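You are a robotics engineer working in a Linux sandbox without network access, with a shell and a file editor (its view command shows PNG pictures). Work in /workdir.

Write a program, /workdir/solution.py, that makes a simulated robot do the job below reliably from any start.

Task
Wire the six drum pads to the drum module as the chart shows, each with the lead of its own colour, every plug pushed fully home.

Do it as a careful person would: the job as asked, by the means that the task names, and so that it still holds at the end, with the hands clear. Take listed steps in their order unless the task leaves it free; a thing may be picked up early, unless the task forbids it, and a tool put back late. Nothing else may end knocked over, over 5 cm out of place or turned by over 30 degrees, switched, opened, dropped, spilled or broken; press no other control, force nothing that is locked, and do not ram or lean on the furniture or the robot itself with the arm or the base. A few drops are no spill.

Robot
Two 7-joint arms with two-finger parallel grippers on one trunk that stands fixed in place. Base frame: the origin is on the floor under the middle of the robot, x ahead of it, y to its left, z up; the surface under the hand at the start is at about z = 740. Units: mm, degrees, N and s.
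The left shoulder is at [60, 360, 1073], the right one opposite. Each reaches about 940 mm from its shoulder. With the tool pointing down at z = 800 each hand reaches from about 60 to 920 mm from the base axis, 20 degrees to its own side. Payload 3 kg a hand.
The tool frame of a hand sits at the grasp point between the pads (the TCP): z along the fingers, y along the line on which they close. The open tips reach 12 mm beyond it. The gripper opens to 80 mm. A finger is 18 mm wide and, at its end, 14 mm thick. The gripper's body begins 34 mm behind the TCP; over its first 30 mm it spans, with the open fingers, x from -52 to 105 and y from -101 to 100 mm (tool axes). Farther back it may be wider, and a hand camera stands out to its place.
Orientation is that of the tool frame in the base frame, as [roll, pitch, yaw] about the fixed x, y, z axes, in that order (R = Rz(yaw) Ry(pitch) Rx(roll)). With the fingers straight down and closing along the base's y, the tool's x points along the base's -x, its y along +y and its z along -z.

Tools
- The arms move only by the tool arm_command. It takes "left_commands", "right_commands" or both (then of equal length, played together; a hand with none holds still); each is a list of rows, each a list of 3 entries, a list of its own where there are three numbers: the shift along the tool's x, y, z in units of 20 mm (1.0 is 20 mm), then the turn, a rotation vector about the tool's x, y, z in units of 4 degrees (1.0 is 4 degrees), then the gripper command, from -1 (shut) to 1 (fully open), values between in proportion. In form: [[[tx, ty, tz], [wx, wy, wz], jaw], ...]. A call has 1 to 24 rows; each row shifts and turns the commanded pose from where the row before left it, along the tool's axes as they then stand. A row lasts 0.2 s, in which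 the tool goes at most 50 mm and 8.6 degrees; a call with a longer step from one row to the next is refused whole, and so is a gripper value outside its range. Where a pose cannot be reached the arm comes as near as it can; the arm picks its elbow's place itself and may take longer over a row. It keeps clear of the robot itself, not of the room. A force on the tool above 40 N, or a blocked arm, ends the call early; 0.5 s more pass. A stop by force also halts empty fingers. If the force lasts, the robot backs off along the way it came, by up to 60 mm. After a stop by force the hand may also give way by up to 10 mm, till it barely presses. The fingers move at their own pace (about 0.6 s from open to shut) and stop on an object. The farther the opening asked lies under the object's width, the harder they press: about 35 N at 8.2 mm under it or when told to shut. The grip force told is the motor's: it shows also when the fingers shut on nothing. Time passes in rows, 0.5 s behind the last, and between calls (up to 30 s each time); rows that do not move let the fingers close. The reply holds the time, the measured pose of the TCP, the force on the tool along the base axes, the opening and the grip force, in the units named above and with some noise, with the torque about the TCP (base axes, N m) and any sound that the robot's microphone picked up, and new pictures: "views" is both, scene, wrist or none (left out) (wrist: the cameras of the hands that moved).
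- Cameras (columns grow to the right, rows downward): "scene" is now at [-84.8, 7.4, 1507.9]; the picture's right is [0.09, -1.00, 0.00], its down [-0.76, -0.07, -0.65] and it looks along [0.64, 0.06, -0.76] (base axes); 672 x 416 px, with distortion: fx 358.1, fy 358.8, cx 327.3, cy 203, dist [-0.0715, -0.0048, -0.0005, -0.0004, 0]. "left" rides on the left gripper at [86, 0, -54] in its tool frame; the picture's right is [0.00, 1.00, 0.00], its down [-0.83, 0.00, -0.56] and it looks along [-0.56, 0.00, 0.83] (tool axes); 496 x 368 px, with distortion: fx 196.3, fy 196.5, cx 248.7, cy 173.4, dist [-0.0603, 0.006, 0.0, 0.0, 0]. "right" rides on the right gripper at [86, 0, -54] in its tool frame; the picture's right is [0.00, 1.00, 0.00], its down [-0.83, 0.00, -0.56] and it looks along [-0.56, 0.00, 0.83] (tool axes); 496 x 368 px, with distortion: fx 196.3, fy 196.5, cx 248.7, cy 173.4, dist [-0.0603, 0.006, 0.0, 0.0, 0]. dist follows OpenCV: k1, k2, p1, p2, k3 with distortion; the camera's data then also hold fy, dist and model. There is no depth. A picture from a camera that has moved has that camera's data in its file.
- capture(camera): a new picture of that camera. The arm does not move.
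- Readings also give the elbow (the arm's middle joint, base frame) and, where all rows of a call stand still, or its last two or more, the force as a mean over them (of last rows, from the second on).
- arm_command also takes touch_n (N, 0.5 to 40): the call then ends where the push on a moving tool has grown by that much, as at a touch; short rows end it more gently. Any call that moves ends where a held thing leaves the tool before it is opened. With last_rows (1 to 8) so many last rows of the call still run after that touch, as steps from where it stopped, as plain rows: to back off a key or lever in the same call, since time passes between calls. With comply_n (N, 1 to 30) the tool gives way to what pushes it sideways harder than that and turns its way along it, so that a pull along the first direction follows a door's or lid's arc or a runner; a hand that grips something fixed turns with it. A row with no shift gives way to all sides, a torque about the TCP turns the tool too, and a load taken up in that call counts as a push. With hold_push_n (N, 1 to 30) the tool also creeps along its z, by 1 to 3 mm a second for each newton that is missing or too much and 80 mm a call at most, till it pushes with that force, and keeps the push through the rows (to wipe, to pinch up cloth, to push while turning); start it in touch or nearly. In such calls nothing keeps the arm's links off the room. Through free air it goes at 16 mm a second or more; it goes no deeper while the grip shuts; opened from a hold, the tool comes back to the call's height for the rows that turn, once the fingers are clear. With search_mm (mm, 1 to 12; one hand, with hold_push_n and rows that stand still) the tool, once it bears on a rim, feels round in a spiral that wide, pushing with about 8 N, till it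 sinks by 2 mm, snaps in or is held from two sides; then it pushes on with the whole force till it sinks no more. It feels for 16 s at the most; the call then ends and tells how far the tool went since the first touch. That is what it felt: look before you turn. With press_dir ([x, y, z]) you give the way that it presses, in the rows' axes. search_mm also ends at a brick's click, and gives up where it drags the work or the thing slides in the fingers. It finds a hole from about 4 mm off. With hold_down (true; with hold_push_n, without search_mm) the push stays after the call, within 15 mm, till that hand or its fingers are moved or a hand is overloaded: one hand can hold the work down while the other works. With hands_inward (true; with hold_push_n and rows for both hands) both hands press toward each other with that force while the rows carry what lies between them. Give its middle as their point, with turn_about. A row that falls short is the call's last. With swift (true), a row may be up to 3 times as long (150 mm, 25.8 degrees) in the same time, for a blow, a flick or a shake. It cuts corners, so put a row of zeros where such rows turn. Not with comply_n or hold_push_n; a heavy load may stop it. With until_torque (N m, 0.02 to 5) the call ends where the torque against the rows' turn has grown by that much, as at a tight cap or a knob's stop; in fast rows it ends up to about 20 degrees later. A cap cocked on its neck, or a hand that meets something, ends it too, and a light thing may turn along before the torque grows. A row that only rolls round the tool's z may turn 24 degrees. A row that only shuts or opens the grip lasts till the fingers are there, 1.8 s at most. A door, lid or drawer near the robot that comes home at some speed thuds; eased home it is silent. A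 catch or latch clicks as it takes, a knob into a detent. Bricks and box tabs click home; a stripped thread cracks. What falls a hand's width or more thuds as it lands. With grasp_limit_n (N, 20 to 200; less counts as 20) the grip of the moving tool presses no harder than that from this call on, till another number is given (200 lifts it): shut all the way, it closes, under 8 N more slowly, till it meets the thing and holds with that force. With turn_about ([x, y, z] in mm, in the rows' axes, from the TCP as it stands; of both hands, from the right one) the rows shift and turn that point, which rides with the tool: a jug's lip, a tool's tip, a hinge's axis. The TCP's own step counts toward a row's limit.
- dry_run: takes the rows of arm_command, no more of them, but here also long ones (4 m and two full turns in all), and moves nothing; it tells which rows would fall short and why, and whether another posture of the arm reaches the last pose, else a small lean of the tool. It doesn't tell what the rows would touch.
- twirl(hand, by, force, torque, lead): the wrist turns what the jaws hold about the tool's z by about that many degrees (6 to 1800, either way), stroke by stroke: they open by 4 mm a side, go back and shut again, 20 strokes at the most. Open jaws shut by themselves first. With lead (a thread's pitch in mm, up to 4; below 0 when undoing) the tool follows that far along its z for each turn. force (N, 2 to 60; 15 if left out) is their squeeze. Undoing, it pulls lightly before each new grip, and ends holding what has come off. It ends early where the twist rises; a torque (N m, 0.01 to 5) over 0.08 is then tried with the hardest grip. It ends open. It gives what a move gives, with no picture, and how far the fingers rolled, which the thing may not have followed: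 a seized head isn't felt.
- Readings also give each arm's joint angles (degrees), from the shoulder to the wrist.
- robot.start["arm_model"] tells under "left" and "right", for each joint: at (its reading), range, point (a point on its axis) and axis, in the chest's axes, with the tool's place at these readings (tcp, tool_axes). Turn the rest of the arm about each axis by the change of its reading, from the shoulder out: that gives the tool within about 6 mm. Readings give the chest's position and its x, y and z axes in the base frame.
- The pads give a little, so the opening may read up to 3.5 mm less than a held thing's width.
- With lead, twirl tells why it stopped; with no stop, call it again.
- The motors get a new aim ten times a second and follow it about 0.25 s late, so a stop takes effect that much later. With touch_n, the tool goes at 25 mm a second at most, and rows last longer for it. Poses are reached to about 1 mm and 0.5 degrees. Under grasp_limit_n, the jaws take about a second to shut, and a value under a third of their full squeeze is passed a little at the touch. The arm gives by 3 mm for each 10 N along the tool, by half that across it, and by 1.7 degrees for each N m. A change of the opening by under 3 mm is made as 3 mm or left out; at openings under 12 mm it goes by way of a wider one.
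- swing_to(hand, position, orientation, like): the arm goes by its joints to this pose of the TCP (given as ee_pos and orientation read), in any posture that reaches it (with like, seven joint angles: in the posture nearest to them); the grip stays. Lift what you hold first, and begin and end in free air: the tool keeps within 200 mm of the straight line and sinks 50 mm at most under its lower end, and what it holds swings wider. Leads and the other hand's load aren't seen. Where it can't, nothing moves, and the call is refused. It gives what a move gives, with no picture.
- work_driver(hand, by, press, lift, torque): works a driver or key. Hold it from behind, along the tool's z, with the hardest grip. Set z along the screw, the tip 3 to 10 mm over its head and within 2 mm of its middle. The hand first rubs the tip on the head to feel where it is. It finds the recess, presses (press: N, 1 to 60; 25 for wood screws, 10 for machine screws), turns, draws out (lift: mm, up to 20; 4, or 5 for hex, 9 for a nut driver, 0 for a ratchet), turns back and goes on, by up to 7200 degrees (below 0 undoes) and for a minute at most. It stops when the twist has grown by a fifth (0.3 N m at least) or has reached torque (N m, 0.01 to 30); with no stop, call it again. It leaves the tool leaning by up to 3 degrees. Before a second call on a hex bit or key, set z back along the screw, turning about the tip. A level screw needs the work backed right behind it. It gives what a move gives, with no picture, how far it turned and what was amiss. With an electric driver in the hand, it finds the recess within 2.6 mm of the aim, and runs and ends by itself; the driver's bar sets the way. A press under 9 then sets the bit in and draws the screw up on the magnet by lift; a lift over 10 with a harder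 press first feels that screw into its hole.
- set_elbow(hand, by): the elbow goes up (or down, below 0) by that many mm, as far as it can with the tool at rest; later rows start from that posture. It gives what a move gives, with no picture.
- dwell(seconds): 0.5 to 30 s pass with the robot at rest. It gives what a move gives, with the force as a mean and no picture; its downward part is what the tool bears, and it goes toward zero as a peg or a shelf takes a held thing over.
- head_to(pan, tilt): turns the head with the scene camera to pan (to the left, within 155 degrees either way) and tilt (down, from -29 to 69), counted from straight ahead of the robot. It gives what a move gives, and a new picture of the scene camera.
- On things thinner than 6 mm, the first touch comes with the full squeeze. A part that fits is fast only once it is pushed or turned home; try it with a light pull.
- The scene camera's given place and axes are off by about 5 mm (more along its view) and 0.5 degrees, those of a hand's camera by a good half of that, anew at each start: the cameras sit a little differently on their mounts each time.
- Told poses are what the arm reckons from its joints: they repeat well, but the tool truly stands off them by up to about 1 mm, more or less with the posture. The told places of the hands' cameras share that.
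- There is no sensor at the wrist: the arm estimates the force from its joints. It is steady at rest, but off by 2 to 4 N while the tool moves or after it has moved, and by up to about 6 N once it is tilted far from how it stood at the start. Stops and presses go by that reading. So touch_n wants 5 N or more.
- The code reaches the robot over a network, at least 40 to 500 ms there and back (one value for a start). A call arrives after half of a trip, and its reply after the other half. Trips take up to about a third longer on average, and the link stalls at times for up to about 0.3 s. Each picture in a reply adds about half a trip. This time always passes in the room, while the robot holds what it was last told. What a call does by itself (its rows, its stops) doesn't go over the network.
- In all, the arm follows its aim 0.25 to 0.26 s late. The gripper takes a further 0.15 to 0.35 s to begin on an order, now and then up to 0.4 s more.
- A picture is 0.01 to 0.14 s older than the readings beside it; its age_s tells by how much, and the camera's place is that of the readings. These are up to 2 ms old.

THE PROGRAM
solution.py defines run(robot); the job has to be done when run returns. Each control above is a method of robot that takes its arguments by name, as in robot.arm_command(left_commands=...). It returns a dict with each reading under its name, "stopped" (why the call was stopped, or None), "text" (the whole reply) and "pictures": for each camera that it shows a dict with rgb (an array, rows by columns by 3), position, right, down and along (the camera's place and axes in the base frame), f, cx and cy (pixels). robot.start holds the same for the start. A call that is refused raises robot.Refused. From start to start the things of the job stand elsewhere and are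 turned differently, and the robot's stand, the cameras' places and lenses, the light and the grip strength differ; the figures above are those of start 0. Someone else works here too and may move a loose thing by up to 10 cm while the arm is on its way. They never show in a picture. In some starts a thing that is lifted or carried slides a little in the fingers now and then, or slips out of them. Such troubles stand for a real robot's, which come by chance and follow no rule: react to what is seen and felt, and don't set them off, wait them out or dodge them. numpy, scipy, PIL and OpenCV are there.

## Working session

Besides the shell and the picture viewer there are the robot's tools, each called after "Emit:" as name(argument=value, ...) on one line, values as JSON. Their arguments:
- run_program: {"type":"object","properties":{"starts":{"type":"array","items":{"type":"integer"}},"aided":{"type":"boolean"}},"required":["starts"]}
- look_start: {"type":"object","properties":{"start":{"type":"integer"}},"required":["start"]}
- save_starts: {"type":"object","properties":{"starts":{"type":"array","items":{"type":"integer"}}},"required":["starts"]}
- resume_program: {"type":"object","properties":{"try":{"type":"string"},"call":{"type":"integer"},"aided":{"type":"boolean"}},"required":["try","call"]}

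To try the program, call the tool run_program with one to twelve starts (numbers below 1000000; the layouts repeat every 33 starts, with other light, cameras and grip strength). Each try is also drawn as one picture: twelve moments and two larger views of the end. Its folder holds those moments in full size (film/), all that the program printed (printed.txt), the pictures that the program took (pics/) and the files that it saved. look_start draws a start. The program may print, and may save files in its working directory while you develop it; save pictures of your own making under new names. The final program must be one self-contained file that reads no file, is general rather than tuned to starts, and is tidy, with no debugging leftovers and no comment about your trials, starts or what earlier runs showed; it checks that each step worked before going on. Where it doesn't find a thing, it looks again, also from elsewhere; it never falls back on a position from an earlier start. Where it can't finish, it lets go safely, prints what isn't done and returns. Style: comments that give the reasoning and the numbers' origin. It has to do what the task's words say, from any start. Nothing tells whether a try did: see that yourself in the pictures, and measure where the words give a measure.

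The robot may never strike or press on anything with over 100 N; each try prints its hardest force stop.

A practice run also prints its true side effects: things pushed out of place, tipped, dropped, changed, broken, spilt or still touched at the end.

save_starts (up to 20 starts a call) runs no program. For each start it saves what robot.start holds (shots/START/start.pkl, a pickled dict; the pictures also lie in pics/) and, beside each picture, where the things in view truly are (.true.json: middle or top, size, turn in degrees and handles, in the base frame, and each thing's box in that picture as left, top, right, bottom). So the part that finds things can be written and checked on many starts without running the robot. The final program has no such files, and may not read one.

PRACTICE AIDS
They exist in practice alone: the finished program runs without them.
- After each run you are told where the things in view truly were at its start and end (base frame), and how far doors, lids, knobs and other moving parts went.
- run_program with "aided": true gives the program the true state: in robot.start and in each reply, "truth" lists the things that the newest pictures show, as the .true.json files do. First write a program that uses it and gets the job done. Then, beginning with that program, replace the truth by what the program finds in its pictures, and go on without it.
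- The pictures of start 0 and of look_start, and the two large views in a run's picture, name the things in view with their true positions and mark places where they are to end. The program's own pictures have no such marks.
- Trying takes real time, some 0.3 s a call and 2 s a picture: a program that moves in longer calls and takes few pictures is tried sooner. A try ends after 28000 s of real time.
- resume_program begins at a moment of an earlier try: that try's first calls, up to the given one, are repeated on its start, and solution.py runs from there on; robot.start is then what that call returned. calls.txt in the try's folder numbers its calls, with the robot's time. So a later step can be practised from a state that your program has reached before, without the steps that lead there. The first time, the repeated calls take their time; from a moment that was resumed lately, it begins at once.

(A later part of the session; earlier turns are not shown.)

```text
37.0 right [ 420 -520 1050] err [-0.3 -0.9 -1.7] [ 0.4 -0.  -0.1] F [-1.5, 0.0, -0.3] gap 79.9 0.1 J [-39.6, -26.2, 14.7, 148.0, 8.1, 57.9, -30.6]

start 12: the program ran to its end; ended at 47 s after 15 calls; force stops 0; side effects: none; picture: runs/011_start12/film.png
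truly, at the start (base frame, mm): red lead middle [601.0, 315.0, 743.0]; red plug middle [594.0, 133.0, 747.0], turned 170.0 degrees; red plug middle [635.0, 137.0, 747.0], turned 177.0 degrees; white lead middle [522.0, 422.0, 743.0]; white plug middle [419.0, 272.0, 747.0], turned -15.0 degrees; white plug middle [458.0, 253.0, 747.0], turned -59.0 degrees; green lead middle [538.0, 300.0, 744.0]; green plug middle [499.0, 122.0, 747.0], turned 180.0 degrees; green plug middle [540.0, 119.0, 747.0], turned 172.0 degrees; yellow lead middle [376.0, -118.0, 729.0]; yellow plug middle [398.0, 61.0, 747.0], turned -17.0 degrees; yellow plug middle [438.0, 48.0, 747.0], turned -18.0 degrees; blue lead middle [612.0, -177.0, 745.0]; blue plug middle [600.0, 2.0, 747.0], turned -8.0 degrees; blue plug middle [649.0, -3.0, 747.0], turned -29.0 degrees; orange lead middle [543.0, -160.0, 743.0]
truly, at the end (base frame, mm): red lead middle [601.0, 315.0, 743.0]; red plug middle [594.0, 133.0, 747.0], turned 170.0 degrees; red plug middle [635.0, 137.0, 747.0], turned 177.0 degrees; white lead middle [522.0, 422.0, 743.0]; white plug middle [419.0, 272.0, 747.0], turned -15.0 degrees; white plug middle [458.0, 253.0, 747.0], turned -59.0 degrees; green lead middle [538.0, 300.0, 744.0]; green plug middle [499.0, 122.0, 747.0], turned 180.0 degrees; green plug middle [540.0, 119.0, 747.0], turned 172.0 degrees; yellow lead middle [376.0, -118.0, 729.0]; yellow plug middle [398.0, 61.0, 747.0], turned -17.0 degrees; yellow plug middle [438.0, 48.0, 747.0], turned -18.0 degrees; blue lead middle [612.0, -177.0, 745.0]; blue plug middle [600.0, 2.0, 747.0], turned -8.0 degrees; blue plug middle [649.0, -3.0, 747.0], turned -29.0 degrees; orange lead middle [543.0, -160.0,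 743.0]
3.818999 686.0 94.0 0.0
6.8 left [571. 224. 960.] err [ 0.6 -1.1 -0.4] [-0.   0.1  0.1] F [-2.2, 1.6, -0.6] gap 79.9 0.1 J [8.6, 15.4, 5.2, 112.9, 3.6, 71.4, 12.2]
8.8 left [611. 224. 870.] err [0.1 0.7 0.7] [-0.1 -0.   0.3] F [-0.4, 2.0, -1.1] gap 79.9 0.1 J [12.9, 18.2, 0.6, 131.8, -9.2, 18.6, 22.2]
11.1 left [631. 164. 835.] err [-0.5  0.  -0.2] [ 0.2  0.1 -0.6] F [-0.4, 1.2, 0.8] gap 79.9 0.0 J [0.7, 28.6, 16.8, 123.3, -9.4, 18.7, -17.1]
14.3 left [641. 124. 830.] err [ 0.6  0.3 -0.2] [-0.3 -0.2  0.4] F [-1.5, 1.8, 0.4] gap 79.9 0.1 J [38.0, 32.6, -15.0, 114.8, -5.0, 27.4, 65.5]
16.5 left [641. 354. 830.] err [-0.1 -0.7  0.8] [-0.  -0.1 -0.2] F [0.1, 0.1, 0.6] gap 79.9 0.2 J [-1.8, 25.2, 2.1, 128.9, -3.5, 13.9, 3.1]
20.1 left [491. 174. 840.] err [0.6 0.5 0.3] [ 0.2  0.2 -0.1] F [0.3, 0.5, -1.2] gap 79.9 0.1 J [-6.3, 14.4, 27.4, 142.7, -15.7, 25.6, -55.6]
23.7 left [ 420  520 1050] err [-2.3 -0.7 -1.2] [-0.1 -0.3  0.3] F [-1.3, 0.1, -0.1] gap 79.9 0.0 J [-35.6, -26.6, 11.0, 148.6, 6.1, 57.5, -28.7]
27.8 right [571. -36. 960.] err [-0.4 -0.6  0.6] [-0.2  0.1 -0. ] F [1.9, 0.1, -0.6] gap 79.9 0.0 J [31.6, 26.4, -2.6, 96.2, 11.0, 75.5, 24.8]
30.7 right [611. -36. 870.] err [ 0.3  1.1 -1.1] [0.1 0.2 0.2] F [1.3, -1.1, 1.7] gap 79.9 0.0 J [40.2, 28.1, -9.2, 115.2, -4.1, 26.9, 35.7]
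32.9 right [631.  24. 835.] err [0.3 0.8 0.7] [ 0.2 -0.4 -0.2] F [0.2, -2.3, -0.4] gap 79.9 0.1 J [27.6, 38.0, 6.4, 104.6, -5.6, 25.4, -2.8]
36.0 right [641.  64. 830.] err [-0.2 -0.8 -1.5] [-0.1 -0.  -0.1] F [0.3, -1.4, 0.3] gap 79.9 0.0 J [52.8, 47.5, -18.0, 88.0, 2.1, 43.0, 74.3]
38.3 right [ 641. -166.  830.] err [0.  0.5 0.8] [-0.   0.1  0.8] F [0.7, 0.7, 1.6] gap 79.9 0.1 J [26.1, 29.1, -7.1, 121.6, -1.4, 18.3, 20.6]
41.7 right [491.  14. 840.] err [2.6 1.1 0. ] [ 0.1 -0.2 -0.4] F [1.2, -0.8, 0.9] gap 79.9 0.0 J [22.2, 26.2, 18.3, 122.2, -14.6, 33.4, -38.6]
46.4 right [ 420 -520 1050] err [0.9 1.5 1.9] [-0.2  0.3  0. ] F [1.0, -0.7, 0.2] gap 79.9 0.1 J [-16.7, -25.7, -6.6, 147.7, -3.7, 58.2, -20.7]

start 13: the program ran to its end; ended at 42 s after 15 calls; force stops 0; side effects: none; picture: runs/011_start13/film.png
truly, at the start (base frame, mm): red lead middle [509.0, 261.0, 743.0]; red plug middle [491.0, 85.0, 747.0], turned 61.0 degrees; red plug middle [532.0, 79.0, 747.0], turned 168.0 degrees; white lead middle [395.0, 261.0, 744.0]; white plug middle [306.0, 100.0, 747.0], turned 158.0 degrees; white plug middle [352.0, 88.0, 747.0], turned -156.0 degrees; green lead middle [380.0, 243.0, 744.0]; green plug middle [401.0, 65.0, 747.0], turned -170.0 degrees; green plug middle [440.0, 69.0, 747.0], turned -166.0 degrees; yellow lead middle [371.0, -346.0, 743.0]; yellow plug middle [321.0, -171.0, 747.0], turned -176.0 degrees; yellow plug middle [362.0, -165.0, 747.0], turned -177.0 degrees; blue lead middle [528.0, -265.0, 743.0]; blue plug middle [488.0, -88.0, 747.0], turned 13.0 degrees; blue plug middle [530.0, -83.0, 747.0], turned -177.0 degrees; orange lead middle [430.0, -238.0, 743.0]
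truly, at the end (base frame, mm): red lead middle [509.0, 261.0, 743.0]; red plug middle [491.0, 85.0, 747.0], turned 61.0 degrees; red plug middle [532.0, 79.0, 747.0], turned 168.0 degrees; white lead middle [395.0, 261.0, 744.0]; white plug middle [306.0, 100.0, 747.0], turned 158.0 degrees; white plug middle [352.0, 88.0, 747.0], turned -156.0 degrees; green lead middle [380.0, 243.0, 744.0]; green plug middle [401.0, 65.0, 747.0], turned -170.0 degrees; green plug middle [440.0, 69.0, 747.0], turned -166.0 degrees; yellow lead middle [371.0, -346.0, 743.0]; yellow plug middle [321.0, -171.0, 747.0], turned -176.0 degrees; yellow plug middle [362.0, -165.0, 747.0], turned -177.0 degrees; blue lead middle [528.0, -265.0, 743.0]; blue plug middle [488.0, -88.0, 747.0], turned 13.0 degrees; blue plug middle [530.0, -83.0, 747.0], turned -177.0 degrees; orange lead middle [430.0, -238.0, 743.0]
3.4807537 574.0 -18.0 0.0
6.2 left [459. 112. 960.] err [-1.  -0.3  0.4] [0.2 0.1 0.1] F [-0.9, 1.8, 0.5] gap 80.2 0.0 J [13.4, 5.0, 15.4, 127.6, 8.9, 65.6, 24.1]
8.1 left [499. 112. 870.] err [ 0.3 -0.8 -0.2] [-0.  -0.1 -0.1] F [0.4, -0.3, 0.5] gap 80.2 0.1 J [20.0, 11.1, 8.0, 142.5, -24.6, 17.3, 50.5]
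10.0 left [519.  52. 835.] err [ 0.6 -0.5  0.6] [-0.2  0.3  0.1] F [-0.1, -0.2, -0.6] gap 80.2 0.0 J [9.4, 23.5, 21.0, 133.4, -23.2, 14.0, 10.2]
12.7 left [529.  12. 830.] err [-0.3  0.1 -0.4] [-0.2 -0.2  0. ] F [0.9, 1.2, 0.3] gap 80.2 0.0 J [43.3, 27.0, -5.5, 122.0, -18.8, 28.7, 89.9]
14.7 left [529. 242. 830.] err [1.  1.  0.7] [ 0.2 -0.  -0.5] F [1.0, 0.3, -0.9] gap 80.2 0.1 J [10.8, 15.1, 0.5, 146.5, -21.8, 7.0, 32.1]
17.9 left [379.  62. 840.] err [ 0.6 -1.8  0.4] [-0.  -0.  -0.1] F [2.4, 1.3, 0.0] gap 80.2 0.1 J [4.2, 11.3, 36.0, 148.7, -17.2, 23.1, -34.6]
21.0 left [ 420  520 1050] err [-2.5  0.3  0.5] [-0.3  0.1  0.3] F [0.2, -0.4, -0.3] gap 80.2 0.1 J [-37.4, -26.5, 12.6, 148.1, 6.9, 58.2, -29.5]
24.3 right [ 459. -148.  960.] err [ 0.3 -0.9  1.2] [0.1 0.2 0.2] F [-0.1, -0.3, 0.1] gap 80.2 0.0 J [18.5, 2.4, 6.3, 130.6, 8.9, 65.7, 19.6]
26.8 right [ 499. -148.  870.] err [-0.1  0.7 -0.3] [ 0.  -0.1  0.1] F [1.2, 0.5, 0.9] gap 80.2 0.1 J [22.6, 8.9, 1.8, 146.2, -21.0, 14.8, 44.2]
28.9 right [519. -88. 835.] err [-0.2  0.8 -0.2] [ 0.2  0.1 -0.2] F [-0.2, -0.5, 0.2] gap 80.2 0.1 J [9.6, 20.8, 17.9, 137.7, -16.5, 11.3, 1.9]
31.6 right [529. -48. 830.] err [ 0.4 -0.6 -0.2] [-0.1 -0.  -0.1] F [0.5, -0.6, 0.4] gap 80.2 0.0 J [47.8, 25.0, -12.8, 126.7, -14.1, 25.8, 84.0]
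34.3 right [ 529. -278.  830.] err [0.1 1.9 0. ] [-0.3 -0.3  0. ] F [0.7, -0.8, 1.5] gap 80.2 0.0 J [11.0, 14.5, -2.8, 148.5, -15.9, 5.0, 23.9]
38.2 right [379. -98. 840.] err [-0.2 -2.1  1.7] [0.4 0.1 0.1] F [1.4, -0.2, 0.0] gap 80.2 0.0 J [2.6, 6.6, 34.4, 154.1, -9.5, 20.5, -44.3]
41.4 right [ 420 -520 1050] err [0.8 0.5 1.3] [-0.2 -0.   0.1] F [-0.1, -0.4, 0.1] gap 80.2 0.1 J [-34.5, -26.1, 10.3, 148.0, 5.1, 57.8, -28.0]

start 20: the program ran to its end; ended at 35 s after 15 calls; force stops 0; side effects: none; picture: runs/011_start20/film.png
truly, at the start (base frame, mm): red lead middle [452.0, 277.0, 743.0]; red plug middle [443.0, 95.0, 747.0], turned 164.0 degrees; red plug middle [485.0, 98.0, 747.0], turned 177.0 degrees; white lead middle [293.0, 242.0, 744.0]; white plug middle [254.0, 63.0, 747.0], turned 176.0 degrees; white plug middle [297.0, 63.0, 747.0], turned 178.0 degrees; green lead middle [318.0, 342.0, 744.0]; green plug middle [362.0, 169.0, 747.0], turned -166.0 degrees; green plug middle [394.0, 176.0, 747.0], turned 38.0 degrees; yellow lead middle [286.0, -259.0, 743.0]; yellow plug middle [269.0, -78.0, 747.0], turned 173.0 degrees; yellow plug middle [311.0, -79.0, 747.0], turned 173.0 degrees; blue lead middle [418.0, -258.0, 745.0]; blue plug middle [444.0, -79.0, 747.0], turned -145.0 degrees; blue plug middle [492.0, -91.0, 747.0], turned 153.0 degrees; orange lead middle [408.0, -154.0, 743.0]
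truly, at the end (base frame, mm): red lead middle [452.0, 277.0, 743.0]; red plug middle [443.0, 95.0, 747.0], turned 164.0 degrees; red plug middle [485.0, 98.0, 747.0], turned 177.0 degrees; white lead middle [293.0, 242.0, 744.0]; white plug middle [254.0, 63.0, 747.0], turned 176.0 degrees; white plug middle [297.0, 63.0, 747.0], turned 178.0 degrees; green lead middle [318.0, 342.0, 744.0]; green plug middle [362.0, 169.0, 747.0], turned -166.0 degrees; green plug middle [394.0, 176.0, 747.0], turned 38.0 degrees; yellow lead middle [286.0, -259.0, 743.0]; yellow plug middle [269.0, -78.0, 747.0], turned 173.0 degrees; yellow plug middle [311.0, -79.0, 747.0], turned 173.0 degrees; blue lead middle [418.0, -258.0, 745.0]; blue plug middle [444.0, -79.0, 747.0], turned -145.0 degrees; blue plug middle [492.0, -91.0, 747.0], turned 153.0 degrees; orange lead middle [408.0, -154.0, 743.0]
3.8126926 528.0019038467915 42.4363267749187 -0.5
5.6 left [413.  172.4 960. ] err [ 2.1  0.8 -0.8] [0.1 0.2 0.3] F [0.1, 0.0, 0.5] gap 79.9 0.0 J [6.8, -5.5, 17.6, 140.2, 10.8, 64.2, 18.0]
7.1 left [453.  172.4 870. ] err [ 0.2 -0.8  0.8] [-0.   0.1  0.3] F [-1.3, 0.2, 2.1] gap 79.9 0.2 J [4.4, 2.5, 18.4, 155.3, -26.0, 12.5, 47.9]
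8.8 left [473.  112.4 835. ] err [0.3 0.2 0.2] [-0.2  0.  -0.2] F [0.5, -1.4, -0.5] gap 79.9 0.0 J [-2.2, 16.6, 26.9, 146.7, -28.6, 7.7, 10.8]
11.3 left [483.   72.4 830. ] err [-0.5 -0.1 -0.2] [0.2 0.  0. ] F [-2.3, 0.4, 0.3] gap 79.9 0.1 J [35.9, 18.6, -1.4, 136.2, -28.3, 23.7, 95.5]
13.1 left [483.  302.4 830. ] err [ 0.1  0.9 -0.8] [-0.2 -0.4 -0.2] F [-2.7, -0.4, -0.1] gap 79.9 0.0 J [-0.8, 10.1, 2.5, 156.5, -30.4, 1.1, 31.7]
16.1 left [333.  122.4 840. ] err [ 0.8 -1.5  1.2] [0.1 0.2 0. ] F [0.3, -0.3, -0.1] gap 79.9 0.1 J [-8.6, -0.3, 50.0, 162.6, 0.8, 17.8, -49.5]
19.2 left [ 420  520 1050] err [-0.7  1.2 -1. ] [-0.3 -0.2  0.2] F [0.4, -1.4, 0.4] gap 79.9 0.0 J [-45.4, -27.3, 20.2, 148.0, 11.2, 58.3, -33.0]
21.8 right [413.  -87.6 960. ] err [-1.2  0.6  0.3] [-0.1  0.  -0.1] F [-0.2, -1.1, 1.1] gap 79.9 0.1 J [23.1, 0.6, 10.8, 133.2, 12.1, 63.5, 26.9]
23.3 right [453.  -87.6 870. ] err [ 0.5 -0.4  0.3] [ 0.1  0.1 -0.2] F [-1.0, 1.5, -0.8] gap 79.9 0.1 J [27.0, 7.9, 6.1, 146.9, -25.7, 16.9, 57.3]
24.9 right [473.  -27.6 835. ] err [ 0.7  0.3 -0.7] [-0.3  0.1  0.7] F [1.0, 0.3, 1.8] gap 79.9 0.2 J [17.1, 20.7, 18.0, 137.7, -24.7, 12.0, 16.5]
27.6 right [483.   12.4 830. ] err [-0.7 -0.5  0.1] [ 0.4 -0.1 -0.5] F [0.5, 0.0, 0.4] gap 79.9 0.1 J [48.9, 24.7, -6.2, 125.7, -19.0, 28.4, 95.4]
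29.3 right [ 483.  -217.6  830. ] err [ 0.4 -0.1  1. ] [ 0.  -0.3  0.3] F [-0.4, 0.9, 1.2] gap 79.9 0.0 J [20.7, 11.4, -5.9, 153.0, -27.4, 4.3, 41.8]
32.2 right [333.  -37.6 840. ] err [0.9 0.5 0.5] [-0.4  0.4 -0.1] F [-1.2, -0.6, 0.8] gap 79.9 0.0 J [13.8, 8.8, 33.5, 151.2, -12.9, 22.5, -31.0]
35.3 right [ 420 -520 1050] err [-1.  -0.8 -2. ] [ 0.3 -0.4 -0.3] F [0.3, -0.3, 0.6] gap 79.9 0.0 J [-28.1, -25.8, 3.6, 148.6, 2.4, 56.9, -25.8]

start 24: the program ran to its end; ended at 36 s after 15 calls; force stops 0; side effects: none; picture: runs/011_start24/film.png
truly, at the start (base frame, mm): red lead middle [584.0, 237.0, 744.0]; red plug middle [637.0, 64.0, 747.0], turned 24.0 degrees; red plug middle [677.0, 80.0, 747.0], turned 24.0 degrees; white lead middle [557.0, 276.0, 747.0]; white plug middle [465.0, 121.0, 747.0], turned 162.0 degrees; white plug middle [499.0, 104.0, 747.0], turned 160.0 degrees; green lead middle [554.0, 237.0, 746.0]; green plug middle [548.0, 56.0, 747.0], turned -176.0 degrees; green plug middle [583.0, 59.0, 747.0], turned -171.0 degrees; yellow lead middle [506.0, -277.0, 743.0]; yellow plug middle [456.0, -100.0, 747.0], turned -169.0 degrees; yellow plug middle [498.0, -98.0, 747.0], turned -177.0 degrees; blue lead middle [633.0, -328.0, 743.0]; blue plug middle [625.0, -147.0, 747.0], turned 2.0 degrees; blue plug middle [667.0, -149.0, 747.0], turned 147.0 degrees; orange lead middle [521.0, -287.0, 747.0]
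truly, at the end (base frame, mm): red lead middle [584.0, 237.0, 744.0]; red plug middle [637.0, 64.0, 747.0], turned 24.0 degrees; red plug middle [677.0, 80.0, 747.0], turned 24.0 degrees; white lead middle [557.0, 276.0, 747.0]; white plug middle [465.0, 121.0, 747.0], turned 162.0 degrees; white plug middle [499.0, 104.0, 747.0], turned 160.0 degrees; green lead middle [554.0, 237.0, 746.0]; green plug middle [548.0, 56.0, 747.0], turned -176.0 degrees; green plug middle [583.0, 59.0, 747.0], turned -171.0 degrees; yellow lead middle [506.0, -277.0, 743.0]; yellow plug middle [456.0, -100.0, 747.0], turned -169.0 degrees; yellow plug middle [498.0, -98.0, 747.0], turned -177.0 degrees; blue lead middle [633.0, -328.0, 743.0]; blue plug middle [625.0, -147.0, 747.0], turned 2.0 degrees; blue plug middle [667.0, -149.0, 747.0], turned 147.0 degrees; orange lead middle [521.0, -287.0, 747.0]
3.2367277 736.0 -16.0 0.0
5.8 left [621. 114. 960.] err [ 0.3 -0.2 -1.4] [0.1 0.3 0.1] F [1.4, -0.2, -0.7] gap 80.2 0.1 J [13.7, 29.2, 9.4, 92.3, 3.1, 77.7, 21.5]
7.2 left [661. 114. 870.] err [ 0.  -0.3 -0.2] [-0.  -0.2 -0.2] F [-1.4, -1.2, 1.3] gap 80.2 0.0 J [20.5, 28.8, 2.1, 113.6, -12.2, 26.8, 32.4]
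8.9 left [681.  54. 835.] err [0.3 0.7 0.4] [-0.   0.1 -0.1] F [-0.1, -0.2, -0.4] gap 80.2 0.1 J [10.3, 39.9, 16.3, 102.7, -14.2, 27.9, -6.2]
11.3 left [691.  14. 830.] err [ 0.4 -0.2  0.2] [0.2 0.  0.7] F [-1.1, -0.2, 1.0] gap 80.2 0.1 J [38.5, 45.9, -9.6, 88.7, -6.6, 41.6, 72.5]
13.0 left [691. 244. 830.] err [ 1.3 -0.5 -0.8] [-0.1 -0.2 -0.6] F [-0.4, -1.8, 1.4] gap 80.2 0.0 J [7.9, 32.7, 2.3, 115.2, -8.6, 20.3, 16.9]
15.8 left [541.  64. 840.] err [ 0.9 -0.2 -0.1] [ 0. -0. -0.] F [0.5, -1.4, -0.6] gap 80.2 0.0 J [3.8, 27.0, 27.1, 123.2, -21.7, 34.2, -43.6]
18.9 left [ 420  520 1050] err [-2.4  0.  -0.4] [-0.2  0.1  0.2] F [0.7, -1.1, 0.0] gap 80.2 0.2 J [-32.3, -26.1, 7.9, 148.4, 4.2, 57.8, -27.3]
21.4 right [ 621. -146.  960.] err [ 0.5 -0.2 -0.5] [-0.3  0.2  0. ] F [-2.3, -0.8, 0.3] gap 80.2 0.1 J [13.6, 27.0, 6.3, 95.3, 3.6, 77.1, 18.3]
22.9 right [ 661. -146.  870.] err [ 0.1 -0.1  0.9] [ 0.3  0.1 -0.1] F [-2.2, -0.8, 0.8] gap 80.2 0.1 J [19.4, 27.1, 0.4, 116.3, -9.0, 25.5, 27.6]
24.7 right [681. -86. 835.] err [ 0.   0.4 -0.7] [-0.  -0.1  0.2] F [-1.4, -0.8, -0.6] gap 80.2 0.0 J [9.0, 37.9, 14.8, 106.3, -11.5, 25.7, -10.4]
27.2 right [691. -46. 830.] err [-0.1 -0.1  0.1] [-0.2  0.  -0.4] F [-1.0, -0.4, 0.6] gap 80.2 0.1 J [38.7, 43.4, -12.2, 94.0, -4.4, 38.4, 68.8]
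29.6 right [ 691. -276.  830.] err [ 2.3  1.1 -0.9] [ 0.4 -0.3  0.5] F [-1.3, 0.1, 0.1] gap 80.2 0.1 J [6.1, 32.1, 1.3, 116.3, -5.3, 19.4, 11.5]
33.2 right [541. -96. 840.] err [-0.2 -1.5 -0.4] [-0.3  0.1 -0. ] F [-0.1, -1.1, 0.9] gap 80.2 0.1 J [2.2, 24.4, 25.4, 126.9, -19.6, 32.6, -47.7]
36.0 right [ 420 -520 1050] err [ 0.5 -0.6 -0.8] [ 0.3  0.2 -0.1] F [-0.8, 0.4, 0.7] gap 80.2 0.0 J [-31.4, -25.5, 7.0, 147.9, 3.8, 57.8, -27.0]

start 25: the program ran to its end; ended at 43 s after 15 calls; force stops 0; side effects: none; picture: runs/011_start25/film.png
truly, at the start (base frame, mm): red lead middle [614.0, 288.0, 745.0]; red plug middle [588.0, 111.0, 747.0], turned 178.0 degrees; red plug middle [628.0, 107.0, 747.0], turned -177.0 degrees; white lead middle [474.0, 230.0, 743.0]; white plug middle [420.0, 56.0, 747.0], turned -5.0 degrees; white plug middle [461.0, 49.0, 747.0], turned 165.0 degrees; green lead middle [594.0, 189.0, 744.0]; green plug middle [542.0, 14.0, 747.0], turned 165.0 degrees; green plug middle [584.0, 9.0, 747.0], turned 168.0 degrees; yellow lead middle [411.0, -267.0, 743.0]; yellow plug middle [398.0, -80.0, 747.0], turned 178.0 degrees; yellow plug middle [441.0, -95.0, 747.0], turned 12.0 degrees; blue lead middle [569.0, -317.0, 743.0]; blue plug middle [577.0, -136.0, 747.0], turned 0.0 degrees; blue plug middle [619.0, -142.0, 747.0], turned 167.0 degrees; orange lead middle [478.0, -326.0, 743.0]
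truly, at the end (base frame, mm): red lead middle [614.0, 288.0, 745.0]; red plug middle [588.0, 111.0, 747.0], turned 178.0 degrees; red plug middle [628.0, 107.0, 747.0], turned -177.0 degrees; white lead middle [474.0, 230.0, 743.0]; white plug middle [420.0, 56.0, 747.0], turned -5.0 degrees; white plug middle [461.0, 49.0, 747.0], turned 165.0 degrees; green lead middle [594.0, 189.0, 744.0]; green plug middle [542.0, 14.0, 747.0], turned 165.0 degrees; green plug middle [584.0, 9.0, 747.0], turned 168.0 degrees; yellow lead middle [411.0, -267.0, 743.0]; yellow plug middle [398.0, -80.0, 747.0], turned 178.0 degrees; yellow plug middle [441.0, -95.0, 747.0], turned 12.0 degrees; blue lead middle [569.0, -317.0, 743.0]; blue plug middle [577.0, -136.0, 747.0], turned 0.0 degrees; blue plug middle [619.0, -142.0, 747.0], turned 167.0 degrees; orange lead middle [478.0, -326.0, 743.0]
3.6408298 672.0019038467915 -0.43632677491869676 0.5
7.1 left [557.  129.6 960. ] err [ 1.2  1.1 -1.1] [0.2 0.2 0. ] F [-1.8, 0.5, -1.7] gap 80.0 0.1 J [13.4, 18.0, 9.7, 109.5, 4.9, 71.5, 20.8]
9.0 left [597.  129.6 870. ] err [-0.1  0.4  0.6] [-0.3 -0.2  0.2] F [-2.0, -0.5, -1.2] gap 80.0 0.1 J [20.7, 20.3, 2.2, 127.9, -14.7, 21.1, 36.1]
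11.8 left [617.   69.6 835. ] err [ 0.3 -0.8 -1. ] [ 0.1  0.1 -0.2] F [-1.6, -0.6, -1.8] gap 80.0 0.0 J [9.4, 31.8, 17.0, 117.9, -15.4, 20.6, -3.2]
14.6 left [627.   29.6 830. ] err [-0.2 -0.5 -0.3] [ 0.1 -0.2  0.1] F [-1.2, -0.3, -0.2] gap 80.0 0.2 J [41.7, 36.3, -10.5, 106.4, -9.3, 33.6, 76.1]
16.8 left [627.  259.6 830. ] err [ 0.6  0.8 -0.2] [0.2 0.  0. ] F [-2.2, 0.1, -1.0] gap 80.0 0.1 J [8.2, 24.9, 1.0, 129.3, -10.5, 14.3, 19.0]
20.1 left [477.   79.6 840. ] err [-0.2 -0.3  1.1] [ 0.   0.2 -0.2] F [-0.6, 0.3, -1.3] gap 80.0 0.1 J [2.4, 18.9, 29.5, 136.3, -19.2, 28.6, -42.6]
23.3 left [ 420  520 1050] err [-1.3  0.1 -0.7] [-0.2  0.  -0.1] F [-1.0, -1.9, -2.1] gap 80.0 0.1 J [-33.7, -26.0, 9.1, 148.2, 5.0, 57.7, -28.2]
26.7 right [ 557.  -130.4  960. ] err [-0.1 -2.1  0.1] [ 0.   0.  -0.2] F [-0.2, 1.4, -0.1] gap 80.0 0.0 J [11.9, 17.6, 11.0, 110.0, 4.7, 71.2, 21.0]
29.3 right [ 597.  -130.4  870. ] err [-0.1  1.6 -0.7] [-0.   0.1  0.4] F [-0.9, 2.2, 0.0] gap 80.0 0.0 J [19.5, 20.6, 3.5, 127.5, -15.6, 21.7, 36.3]
31.4 right [617.  -70.4 835. ] err [0.8 0.3 1.1] [ 0.   0.1 -0.1] F [-1.7, 0.7, 1.3] gap 80.0 0.1 J [8.3, 31.7, 17.9, 118.0, -16.3, 20.9, -2.5]
34.2 right [627.  -30.4 830. ] err [ 0.6 -0.7  0. ] [-0.  -0.4 -0.3] F [1.8, 0.1, -0.4] gap 80.0 0.1 J [40.8, 36.2, -9.8, 106.6, -10.1, 33.2, 76.7]
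36.2 right [ 627.  -260.4  830. ] err [-0.1  0.5 -0.5] [-0.   0.1  0.4] F [-0.8, 0.7, 0.3] gap 80.0 0.0 J [6.6, 24.9, 2.5, 129.5, -11.1, 14.1, 18.9]
39.4 right [477.  -80.4 840. ] err [ 1.1  0.6 -0.5] [-0.1  0.  -0.2] F [0.2, 1.1, -2.0] gap 80.0 0.2 J [1.7, 19.4, 30.0, 136.0, -20.5, 28.6, -41.3]
42.8 right [ 420 -520 1050] err [-0.9 -1.8 -0.9] [ 0.4 -0.1 -0.1] F [-0.1, 0.9, -1.3] gap 80.0 0.1 J [-36.4, -26.0, 11.5, 148.1, 6.4, 57.7, -29.3]

start 29: the program ran to its end; ended at 42 s after 15 calls; force stops 0; side effects: none; picture: runs/011_start29/film.png
truly, at the start (base frame, mm): red lead middle [622.0, 222.0, 745.0]; red plug middle [649.0, 43.0, 747.0], turned -162.0 degrees; red plug middle [690.0, 53.0, 747.0], turned -169.0 degrees; white lead middle [464.0, 234.0, 743.0]; white plug middle [451.0, 53.0, 747.0], turned 8.0 degrees; white plug middle [493.0, 55.0, 747.0], turned 178.0 degrees; green lead middle [600.0, 303.0, 746.0]; green plug middle [529.0, 138.0, 747.0], turned 155.0 degrees; green plug middle [557.0, 131.0, 748.0], turned 161.0 degrees; yellow lead middle [461.0, -266.0, 743.0]; yellow plug middle [464.0, -84.0, 747.0], turned 167.0 degrees; yellow plug middle [506.0, -90.0, 747.0], turned 166.0 degrees; blue lead middle [658.0, -314.0, 743.0]; blue plug middle [642.0, -138.0, 747.0], turned 11.0 degrees; blue plug middle [684.0, -133.0, 747.0], turned -174.0 degrees; orange lead middle [572.0, -178.0, 743.0]
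truly, at the end (base frame, mm): red lead middle [622.0, 222.0, 745.0]; red plug middle [649.0, 43.0, 747.0], turned -162.0 degrees; red plug middle [690.0, 53.0, 747.0], turned -169.0 degrees; white lead middle [464.0, 234.0, 743.0]; white plug middle [451.0, 53.0, 747.0], turned 8.0 degrees; white plug middle [493.0, 55.0, 747.0], turned 178.0 degrees; green lead middle [600.0, 303.0, 746.0]; green plug middle [529.0, 138.0, 747.0], turned 155.0 degrees; green plug middle [557.0, 131.0, 748.0], turned 161.0 degrees; yellow lead middle [461.0, -266.0, 743.0]; yellow plug middle [464.0, -84.0, 747.0], turned 167.0 degrees; yellow plug middle [506.0, -90.0, 747.0], turned 166.0 degrees; blue lead middle [658.0, -314.0, 743.0]; blue plug middle [642.0, -138.0, 747.0], turned 11.0 degrees; blue plug middle [684.0, -133.0, 747.0], turned -174.0 degrees; orange lead middle [572.0, -178.0, 743.0]
3.3408337 736.0019038467915 -16.436326774918697 0.5
6.3 left [621.  113.6 960. ] err [-0.1 -0.6 -0.4] [0.4 0.  0.1] F [-1.0, -1.1, -0.5] gap 79.9 0.0 J [14.9, 29.0, 8.2, 92.4, 3.4, 77.5, 21.5]
8.1 left [661.  113.6 870. ] err [0.7 0.  0.4] [-0.4  0.1  0. ] F [-2.0, 1.0, 0.3] gap 79.9 0.1 J [21.0, 28.8, 1.5, 113.4, -10.6, 27.0, 31.3]
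10.0 left [681.   53.6 835. ] err [ 0.1  0.  -0.4] [ 0.  -0.1 -0.2] F [-1.0, 0.3, 0.7] gap 79.9 0.1 J [11.4, 39.8, 15.3, 102.8, -13.3, 27.4, -6.7]
12.9 left [691.   13.6 830. ] err [-0.9 -0.3 -0.2] [ 0.1 -0.2  0.3] F [-1.3, 0.7, 0.5] gap 79.9 0.0 J [39.3, 45.7, -10.5, 89.4, -5.7, 40.8, 71.7]
15.6 left [691.  243.6 830. ] err [ 1.6 -1.5  0. ] [ 0.   0.4 -0.2] F [-1.8, 0.6, -0.3] gap 79.9 0.1 J [9.2, 32.7, 1.3, 114.7, -7.4, 21.4, 16.5]
19.5 left [541.   63.6 840. ] err [ 0.1  1.7 -0.2] [0.1 0.  0.1] F [-0.3, -0.7, -0.1] gap 79.9 0.0 J [4.8, 26.6, 25.9, 123.6, -20.5, 34.0, -44.3]
22.7 left [ 420  520 1050] err [ 0.   1.  -0.9] [-0.2 -0.4 -0.2] F [-1.1, -1.6, 0.0] gap 79.9 0.0 J [-30.4, -25.7, 5.9, 148.3, 3.5, 57.1, -27.2]
26.2 right [ 621.  -146.4  960. ] err [-0.4 -0.6 -0.2] [ 0.2  0.2 -0.2] F [1.9, 1.4, -0.9] gap 79.9 0.1 J [14.7, 26.6, 4.8, 95.8, 4.7, 76.7, 17.6]
28.8 right [ 661.  -146.4  870. ] err [-0.1  0.8  0.2] [-0.1 -0.  -0. ] F [0.6, -0.7, -0.8] gap 79.9 0.1 J [21.0, 27.2, -1.2, 116.4, -8.5, 25.5, 27.3]
30.8 right [681.  -86.4 835. ] err [ 0.3  0.8 -0.1] [-0.1 -0.3  0.2] F [0.4, 0.4, -1.0] gap 79.9 0.1 J [10.1, 37.6, 13.7, 106.4, -10.3, 25.5, -11.2]
33.7 right [691.  -46.4 830. ] err [-0.3 -0.1 -0.1] [ 0.1  0.4 -0.1] F [0.9, 0.0, -1.1] gap 79.9 0.0 J [39.1, 43.5, -12.8, 94.0, -3.0, 38.4, 67.4]
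35.7 right [ 691.  -276.4  830. ] err [0.6 0.7 0.8] [-0.3 -0.2  0.4] F [0.8, 0.2, -0.6] gap 79.9 0.1 J [7.8, 31.7, -0.3, 116.7, -4.7, 19.6, 11.3]
38.9 right [541.  -96.4 840. ] err [ 0.6 -0.2  0.2] [ 0.   0.2 -0.3] F [1.5, -0.4, -0.8] gap 79.9 0.1 J [3.3, 24.2, 24.3, 126.8, -18.3, 32.4, -48.4]
42.0 right [ 420 -520 1050] err [-0.5 -0.4 -1.6] [ 0.5 -0.1 -0.1] F [1.3, -0.3, -1.1] gap 79.9 0.0 J [-28.3, -25.6, 3.9, 148.2, 2.6, 57.5, -26.1]

start 30: the program ran to its end; ended at 38 s after 15 calls; force stops 0; side effects: none; picture: runs/011_start30/film.png
truly, at the start (base frame, mm): red lead middle [662.0, 264.0, 743.0]; red plug middle [631.0, 85.0, 747.0], turned 156.0 degrees; red plug middle [672.0, 83.0, 747.0], turned 170.0 degrees; white lead middle [465.0, 289.0, 745.0]; white plug middle [461.0, 105.0, 747.0], turned -165.0 degrees; white plug middle [507.0, 113.0, 747.0], turned 0.0 degrees; green lead middle [479.0, 189.0, 743.0]; green plug middle [535.0, 15.0, 747.0], turned -157.0 degrees; green plug middle [573.0, 35.0, 747.0], turned -168.0 degrees; yellow lead middle [484.0, -263.0, 743.0]; yellow plug middle [451.0, -84.0, 747.0], turned 178.0 degrees; yellow plug middle [493.0, -81.0, 747.0], turned 178.0 degrees; blue lead middle [688.0, -308.0, 744.0]; blue plug middle [640.0, -144.0, 747.0], turned 23.0 degrees; blue plug middle [694.0, -123.0, 747.0], turned -8.0 degrees; orange lead middle [587.0, -295.0, 743.0]
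truly, at the end (base frame, mm): red lead middle [662.0, 264.0, 743.0]; red plug middle [631.0, 85.0, 747.0], turned 156.0 degrees; red plug middle [672.0, 83.0, 747.0], turned 170.0 degrees; white lead middle [465.0, 289.0, 745.0]; white plug middle [461.0, 105.0, 747.0], turned -165.0 degrees; white plug middle [507.0, 113.0, 747.0], turned 0.0 degrees; green lead middle [479.0, 189.0, 743.0]; green plug middle [535.0, 15.0, 747.0], turned -157.0 degrees; green plug middle [573.0, 35.0, 747.0], turned -168.0 degrees; yellow lead middle [484.0, -263.0, 743.0]; yellow plug middle [451.0, -84.0, 747.0], turned 178.0 degrees; yellow plug middle [493.0, -81.0, 747.0], turned 178.0 degrees; blue lead middle [688.0, -308.0, 744.0]; blue plug middle [640.0, -144.0, 747.0], turned 23.0 degrees; blue plug middle [694.0, -123.0, 747.0], turned -8.0 degrees; orange lead middle [587.0, -295.0, 743.0]
2.7606244 730.0 -16.0 0.0
6.8 left [615. 114. 960.] err [1.  1.5 0. ] [ 0.2 -0.2 -0.1] F [-1.9, -1.1, 1.1] gap 80.0 0.1 J [16.3, 27.7, 6.3, 94.3, 4.4, 76.7, 20.6]
9.1 left [655. 114. 870.] err [ 0.  -0.8 -1.2] [-0.   0.2  0.2] F [0.0, -0.1, 1.8] gap 80.0 0.1 J [23.1, 28.2, -0.3, 114.6, -9.9, 26.6, 31.4]
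10.9 left [675.  54. 835.] err [-0.2  0.   0.2] [-0.1  0.1 -0. ] F [-0.8, 0.9, 1.7] gap 80.0 0.0 J [12.4, 38.7, 14.3, 104.3, -11.8, 26.8, -7.2]
13.3 left [685.  14. 830.] err [-0.1  0.5 -0.1] [-0.1 -0.3 -0.1] F [-0.1, -0.8, 1.2] gap 80.0 0.0 J [40.6, 44.9, -11.8, 91.2, -4.5, 39.6, 70.9]
15.0 left [685. 244. 830.] err [-0.1 -0.9  1. ] [-0.1 -0.2 -0.1] F [0.6, -1.3, 0.6] gap 80.0 0.0 J [10.4, 31.5, 0.1, 116.9, -6.3, 19.7, 16.0]
17.9 left [535.  64. 840.] err [ 0.7 -0.4 -0.4] [0.3 0.3 0.1] F [0.0, -1.2, 1.4] gap 80.0 0.1 J [6.3, 26.0, 24.9, 124.1, -19.4, 34.0, -44.6]
21.0 left [ 420  520 1050] err [0.5 1.1 0.5] [-0.1  0.2  0. ] F [-0.9, -1.6, 1.0] gap 80.0 0.0 J [-27.4, -25.3, 3.2, 147.7, 1.6, 57.8, -25.3]
24.2 right [ 615. -146.  960.] err [-0.4 -0.9  0.2] [ 0.1 -0.1 -0.1] F [-1.1, 1.2, 0.7] gap 80.0 0.1 J [15.3, 25.4, 4.3, 97.6, 5.0, 75.9, 17.6]
26.4 right [ 655. -146.  870.] err [-0.5  1.  -1.2] [-0.2  0.2  0.2] F [-0.8, 0.5, 0.6] gap 80.0 0.0 J [21.7, 26.6, -1.6, 117.6, -8.3, 25.0, 27.3]
28.2 right [675. -86. 835.] err [0.1 0.5 0.6] [-0.  -0.   0.2] F [-0.4, 0.5, 0.8] gap 80.0 0.1 J [10.3, 36.8, 13.6, 107.6, -9.7, 25.2, -11.4]
30.7 right [685. -46. 830.] err [ 0.7 -1.3  0.1] [ 0.2 -0.3 -0.2] F [0.3, 0.0, 1.4] gap 80.0 0.0 J [40.0, 42.7, -13.5, 95.9, -2.9, 37.0, 68.0]
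32.4 right [ 685. -276.  830.] err [0.  1.7 1. ] [-0.3  0.3  0.4] F [-0.7, 0.2, 0.5] gap 80.0 0.1 J [8.2, 31.0, -0.5, 117.7, -4.3, 19.8, 11.2]
35.3 right [535. -96. 840.] err [ 0.7 -0.7  0.1] [-0.1  0.  -0.4] F [0.5, 0.3, -0.2] gap 80.0 0.1 J [4.0, 23.4, 23.9, 128.0, -18.0, 31.6, -48.0]
38.2 right [ 420 -520 1050] err [-0.2 -0.7 -2. ] [ 0.5 -0.1  0.2] F [-0.9, 1.5, 0.2] gap 80.0 0.0 J [-27.7, -25.4, 3.3, 148.2, 2.3, 57.4, -26.2]

start 32: the program ran to its end; ended at 39 s after 15 calls; force stops 0; side effects: none; picture: runs/011_start32/film.png
truly, at the start (base frame, mm): red lead middle [583.0, 317.0, 743.0]; red plug middle [539.0, 141.0, 747.0], turned 13.0 degrees; red plug middle [581.0, 136.0, 747.0], turned 160.0 degrees; white lead middle [441.0, 236.0, 743.0]; white plug middle [363.0, 72.0, 747.0], turned -12.0 degrees; white plug middle [402.0, 58.0, 747.0], turned 157.0 degrees; green lead middle [509.0, 192.0, 745.0]; green plug middle [526.0, 12.0, 747.0], turned 17.0 degrees; green plug middle [566.0, 22.0, 747.0], turned -169.0 degrees; yellow lead middle [403.0, -286.0, 744.0]; yellow plug middle [354.0, -111.0, 747.0], turned 3.0 degrees; yellow plug middle [398.0, -104.0, 747.0], turned -105.0 degrees; blue lead middle [525.0, -337.0, 743.0]; blue plug middle [543.0, -156.0, 747.0], turned -5.0 degrees; blue plug middle [584.0, -165.0, 747.0], turned 165.0 degrees; orange lead middle [397.0, -239.0, 744.0]
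truly, at the end (base frame, mm): red lead middle [583.0, 317.0, 743.0]; red plug middle [539.0, 141.0, 747.0], turned 13.0 degrees; red plug middle [581.0, 136.0, 747.0], turned 160.0 degrees; white lead middle [441.0, 236.0, 743.0]; white plug middle [363.0, 72.0, 747.0], turned -12.0 degrees; white plug middle [402.0, 58.0, 747.0], turned 157.0 degrees; green lead middle [509.0, 192.0, 745.0]; green plug middle [526.0, 12.0, 747.0], turned 17.0 degrees; green plug middle [566.0, 22.0, 747.0], turned -169.0 degrees; yellow lead middle [403.0, -286.0, 744.0]; yellow plug middle [354.0, -111.0, 747.0], turned 3.0 degrees; yellow plug middle [398.0, -104.0, 747.0], turned -105.0 degrees; blue lead middle [525.0, -337.0, 743.0]; blue plug middle [543.0, -156.0, 747.0], turned -5.0 degrees; blue plug middle [584.0, -165.0, 747.0], turned 165.0 degrees; orange lead middle [397.0, -239.0, 744.0]
2.756991 630.0171337512221 -17.308847415393657 1.5
6.5 left [515.  112.7 960. ] err [-0.   1.4  0.8] [-0.1  0.1  0. ] F [-0.8, -0.4, 1.6] gap 80.2 0.1 J [15.4, 12.6, 10.6, 117.2, 7.0, 68.7, 22.5]
8.7 left [555.  112.7 870. ] err [-0.3 -0.6 -1. ] [-0.1  0.2 -0. ] F [0.3, -0.9, 0.1] gap 80.2 0.0 J [23.1, 16.9, 2.9, 133.6, -17.6, 19.6, 41.8]
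10.6 left [575.   52.7 835. ] err [ 0.7 -0.2 -0.3] [ 0.1 -0.3 -0. ] F [-0.5, -0.9, 1.3] gap 80.2 0.0 J [12.0, 28.3, 16.9, 124.3, -18.2, 17.3, 2.9]
13.0 left [585.   12.7 830. ] err [-0.6 -0.8  0. ] [-0.1  0.4  0. ] F [-0.6, 0.1, -0.2] gap 80.2 0.0 J [44.0, 32.8, -9.3, 112.1, -11.3, 32.2, 80.8]
15.4 left [585.  242.7 830. ] err [ 0.9 -0.6  1.4] [ 0.2 -0.4  0.3] F [0.7, 0.6, 0.3] gap 80.2 0.0 J [11.7, 20.6, -0.3, 136.8, -14.3, 10.8, 25.5]
19.1 left [435.   62.7 840. ] err [-1.6  2.1  0. ] [ 0.   0.4 -0.2] F [-0.2, -0.2, 0.8] gap 80.2 0.0 J [4.2, 16.0, 31.5, 141.3, -18.3, 26.4, -38.9]
21.9 left [ 420  520 1050] err [ 0.1 -0.3  0.7] [-0.3 -0.4 -0.3] F [0.0, -0.1, 1.0] gap 80.2 0.1 J [-33.3, -26.1, 8.8, 148.2, 5.1, 57.5, -28.5]
25.1 right [ 515.  -147.3  960. ] err [-1.  -0.1  0.2] [ 0.1 -0.1  0.1] F [0.4, 1.5, 0.1] gap 80.2 0.0 J [15.1, 10.2, 7.7, 120.4, 6.8, 68.1, 19.2]
27.3 right [ 555.  -147.3  870. ] err [-0.2  0.7 -0.8] [0.2 0.2 0.1] F [0.4, -1.1, -1.9] gap 80.2 0.0 J [21.1, 15.0, 1.5, 136.8, -15.6, 17.8, 36.9]
29.0 right [575.  -87.3 835. ] err [ 0.4 -0.5  0.4] [-0.1 -0.1 -0. ] F [-1.6, -2.1, -1.5] gap 80.2 0.0 J [9.0, 26.1, 16.8, 128.0, -14.9, 15.8, -2.7]
31.5 right [585.  -47.3 830. ] err [-0.4 -0.3 -0.1] [ 0.1  0.  -0.2] F [-0.2, -0.7, -0.7] gap 80.2 0.0 J [44.3, 30.5, -12.3, 117.1, -10.1, 29.0, 77.8]
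33.1 right [ 585.  -277.3  830. ] err [-0.   0.3  0.4] [ 0.1 -0.3  0.6] F [-0.8, 0.3, -1.7] gap 80.2 0.2 J [7.0, 19.9, 0.8, 138.5, -10.5, 9.5, 17.4]
36.0 right [435.  -97.3 840. ] err [2.4 1.9 0.2] [-0.5  0.  -0.3] F [1.5, -0.3, -0.6] gap 80.2 0.0 J [2.7, 13.6, 29.9, 144.3, -17.0, 25.1, -42.2]
38.9 right [ 420 -520 1050] err [-0.6 -1.4 -1.2] [ 0.3 -0.1 -0.2] F [0.1, 1.7, -0.9] gap 80.2 0.1 J [-33.1, -25.8, 8.5, 148.2, 4.7, 57.5, -27.8]

start 15: the program ran to its end; ended at 36 s after 15 calls; force stops 0; side effects: none; picture: runs/011_start15/film.png
truly, at the start (base frame, mm): red lead middle [632.0, 420.0, 744.0]; red plug middle [589.0, 244.0, 747.0], turned 169.0 degrees; red plug middle [631.0, 239.0, 747.0], turned 9.0 degrees; white lead middle [417.0, 354.0, 743.0]; white plug middle [419.0, 172.0, 747.0], turned 13.0 degrees; white plug middle [461.0, 177.0, 747.0], turned -177.0 degrees; green lead middle [601.0, 306.0, 743.0]; green plug middle [556.0, 130.0, 747.0], turned 1.0 degrees; green plug middle [597.0, 124.0, 747.0], turned 166.0 degrees; yellow lead middle [443.0, -185.0, 743.0]; yellow plug middle [416.0, -5.0, 747.0], turned 177.0 degrees; yellow plug middle [458.0, -4.0, 747.0], turned 176.0 degrees; blue lead middle [562.0, -174.0, 746.0]; blue plug middle [574.0, -2.0, 747.0], turned 1.0 degrees; blue plug middle [619.0, 1.0, 747.0], turned -17.0 degrees; orange lead middle [534.0, -208.0, 744.0]
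truly, at the end (base frame, mm): red lead middle [632.0, 420.0, 744.0]; red plug middle [589.0, 244.0, 747.0], turned 169.0 degrees; red plug middle [631.0, 239.0, 747.0], turned 9.0 degrees; white lead middle [417.0, 354.0, 743.0]; white plug middle [419.0, 172.0, 747.0], turned 13.0 degrees; white plug middle [461.0, 177.0, 747.0], turned -177.0 degrees; green lead middle [601.0, 306.0, 743.0]; green plug middle [556.0, 130.0, 747.0], turned 1.0 degrees; green plug middle [597.0, 124.0, 747.0], turned 166.0 degrees; yellow lead middle [443.0, -185.0, 743.0]; yellow plug middle [416.0, -5.0, 747.0], turned 177.0 degrees; yellow plug middle [458.0, -4.0, 747.0], turned 176.0 degrees; blue lead middle [562.0, -174.0, 746.0]; blue plug middle [574.0, -2.0, 747.0], turned 1.0 degrees; blue plug middle [619.0, 1.0, 747.0], turned -17.0 degrees; orange lead middle [534.0, -208.0, 744.0]
3.3520834 688.0 84.0 0.0
6.5 left [573. 214. 960.] err [ 0.8  2.  -0.4] [-0.  -0.   0.3] F [0.2, 0.7, -1.3] gap 80.0 0.0 J [6.8, 15.9, 7.8, 112.2, 3.1, 71.5, 13.4]
8.7 left [613. 214. 870.] err [ 0.  -1.7 -0.2] [-0.1 -0.   0.1] F [-0.1, -0.4, -0.3] gap 80.0 0.1 J [11.8, 19.0, 2.6, 130.7, -11.4, 19.0, 24.7]
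10.3 left [633. 154. 835.] err [ 0.1  0.2 -0.1] [ 0.3  0.2 -0.6] F [0.6, 0.0, 0.5] gap 80.0 0.1 J [0.0, 29.5, 18.2, 122.0, -12.0, 19.4, -14.4]
12.8 left [643. 114. 830.] err [-0.5 -0.5 -0.8] [-0.3  0.1  0.5] F [1.1, 0.5, 0.6] gap 80.0 0.0 J [36.5, 33.1, -12.6, 113.3, -7.2, 28.6, 67.8]
14.4 left [643. 344. 830.] err [ 0.8 -0.1  1.8] [ 0.1 -0.4 -0.5] F [0.5, -1.4, -0.6] gap 80.0 0.0 J [-2.4, 25.5, 3.3, 128.3, -6.2, 13.9, 5.9]
17.2 left [493. 164. 840.] err [ 0.8 -1.1  0. ] [0.4 0.4 0.1] F [0.9, 0.0, -1.0] gap 80.0 0.1 J [-7.1, 15.7, 29.2, 141.1, -17.7, 26.7, -52.7]
20.1 left [ 420  520 1050] err [-2.1  1.2 -2.2] [-0.6 -0.5  0.2] F [1.5, 0.3, 0.2] gap 80.0 0.0 J [-37.8, -26.5, 12.7, 148.6, 7.6, 57.3, -30.2]
23.0 right [573. -46. 960.] err [-0.5  0.8 -0.9] [ 0.1  0.1 -0. ] F [-0.3, 0.6, 0.7] gap 80.0 0.0 J [25.4, 26.0, 3.8, 97.1, 8.3, 74.8, 25.7]
24.4 right [613. -46. 870.] err [ 1.1 -0.6  0.9] [-0.1  0.1  0.1] F [0.7, 0.0, 3.1] gap 80.0 0.2 J [33.8, 27.2, -3.9, 116.0, -9.3, 27.0, 38.3]
26.1 right [633.  14. 835.] err [-0.3  0.2 -0.1] [-0.  -0.4 -0.1] F [0.4, 0.1, 2.2] gap 80.0 0.1 J [22.6, 37.8, 10.6, 105.5, -11.1, 25.3, 0.0]
28.5 right [643.  54. 830.] err [ 0.1  0.6 -0.1] [ 0.1  0.4 -0. ] F [0.4, 0.1, 2.0] gap 80.0 0.0 J [48.3, 46.1, -13.3, 88.9, -2.5, 42.8, 76.0]
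30.1 right [ 643. -176.  830.] err [-0.5 -0.7  0.5] [ 0.1 -0.2  0.1] F [0.1, 1.1, 0.3] gap 80.0 0.0 J [21.1, 28.7, -3.6, 122.1, -6.4, 17.7, 23.8]
32.9 right [493.   4. 840.] err [ 0.6  0.2 -0.7] [-0.3 -0.2  0.1] F [0.9, -0.5, 0.8] gap 80.0 0.0 J [16.8, 26.3, 22.6, 123.1, -18.5, 33.8, -37.3]
36.0 right [ 420 -520 1050] err [-1.1  0.1 -1.2] [ 0.6  0.2 -0.4] F [0.3, 0.3, 2.0] gap 80.0 0.1 J [-21.9, -25.5, -2.2, 148.1, -0.6, 57.8, -23.2]
```

```bash
cd /workdir; ls runs; grep -h STOP runs/*/printed.txt | tail -3
```

```text
002_start1
005_start0
006_start0
007_start0
008_start0
009_start0
010_start0
011_start0
011_start12
011_start13
011_start15
011_start20
011_start24
011_start25
011_start29
011_start30
011_start32
011_start5
011_start7
STOP stopped in row 4 (right hand): it sank and bears again, or is held from two sides; the commanded pose is now the measured one
STOP stopped in row 4 (right hand): it sank and bears again, or is held from two sides; the commanded pose is now the measured one
STOP stopped in row 4 (right hand): it sank and bears again, or is held from two sides; the commanded pose is now the measured one
```

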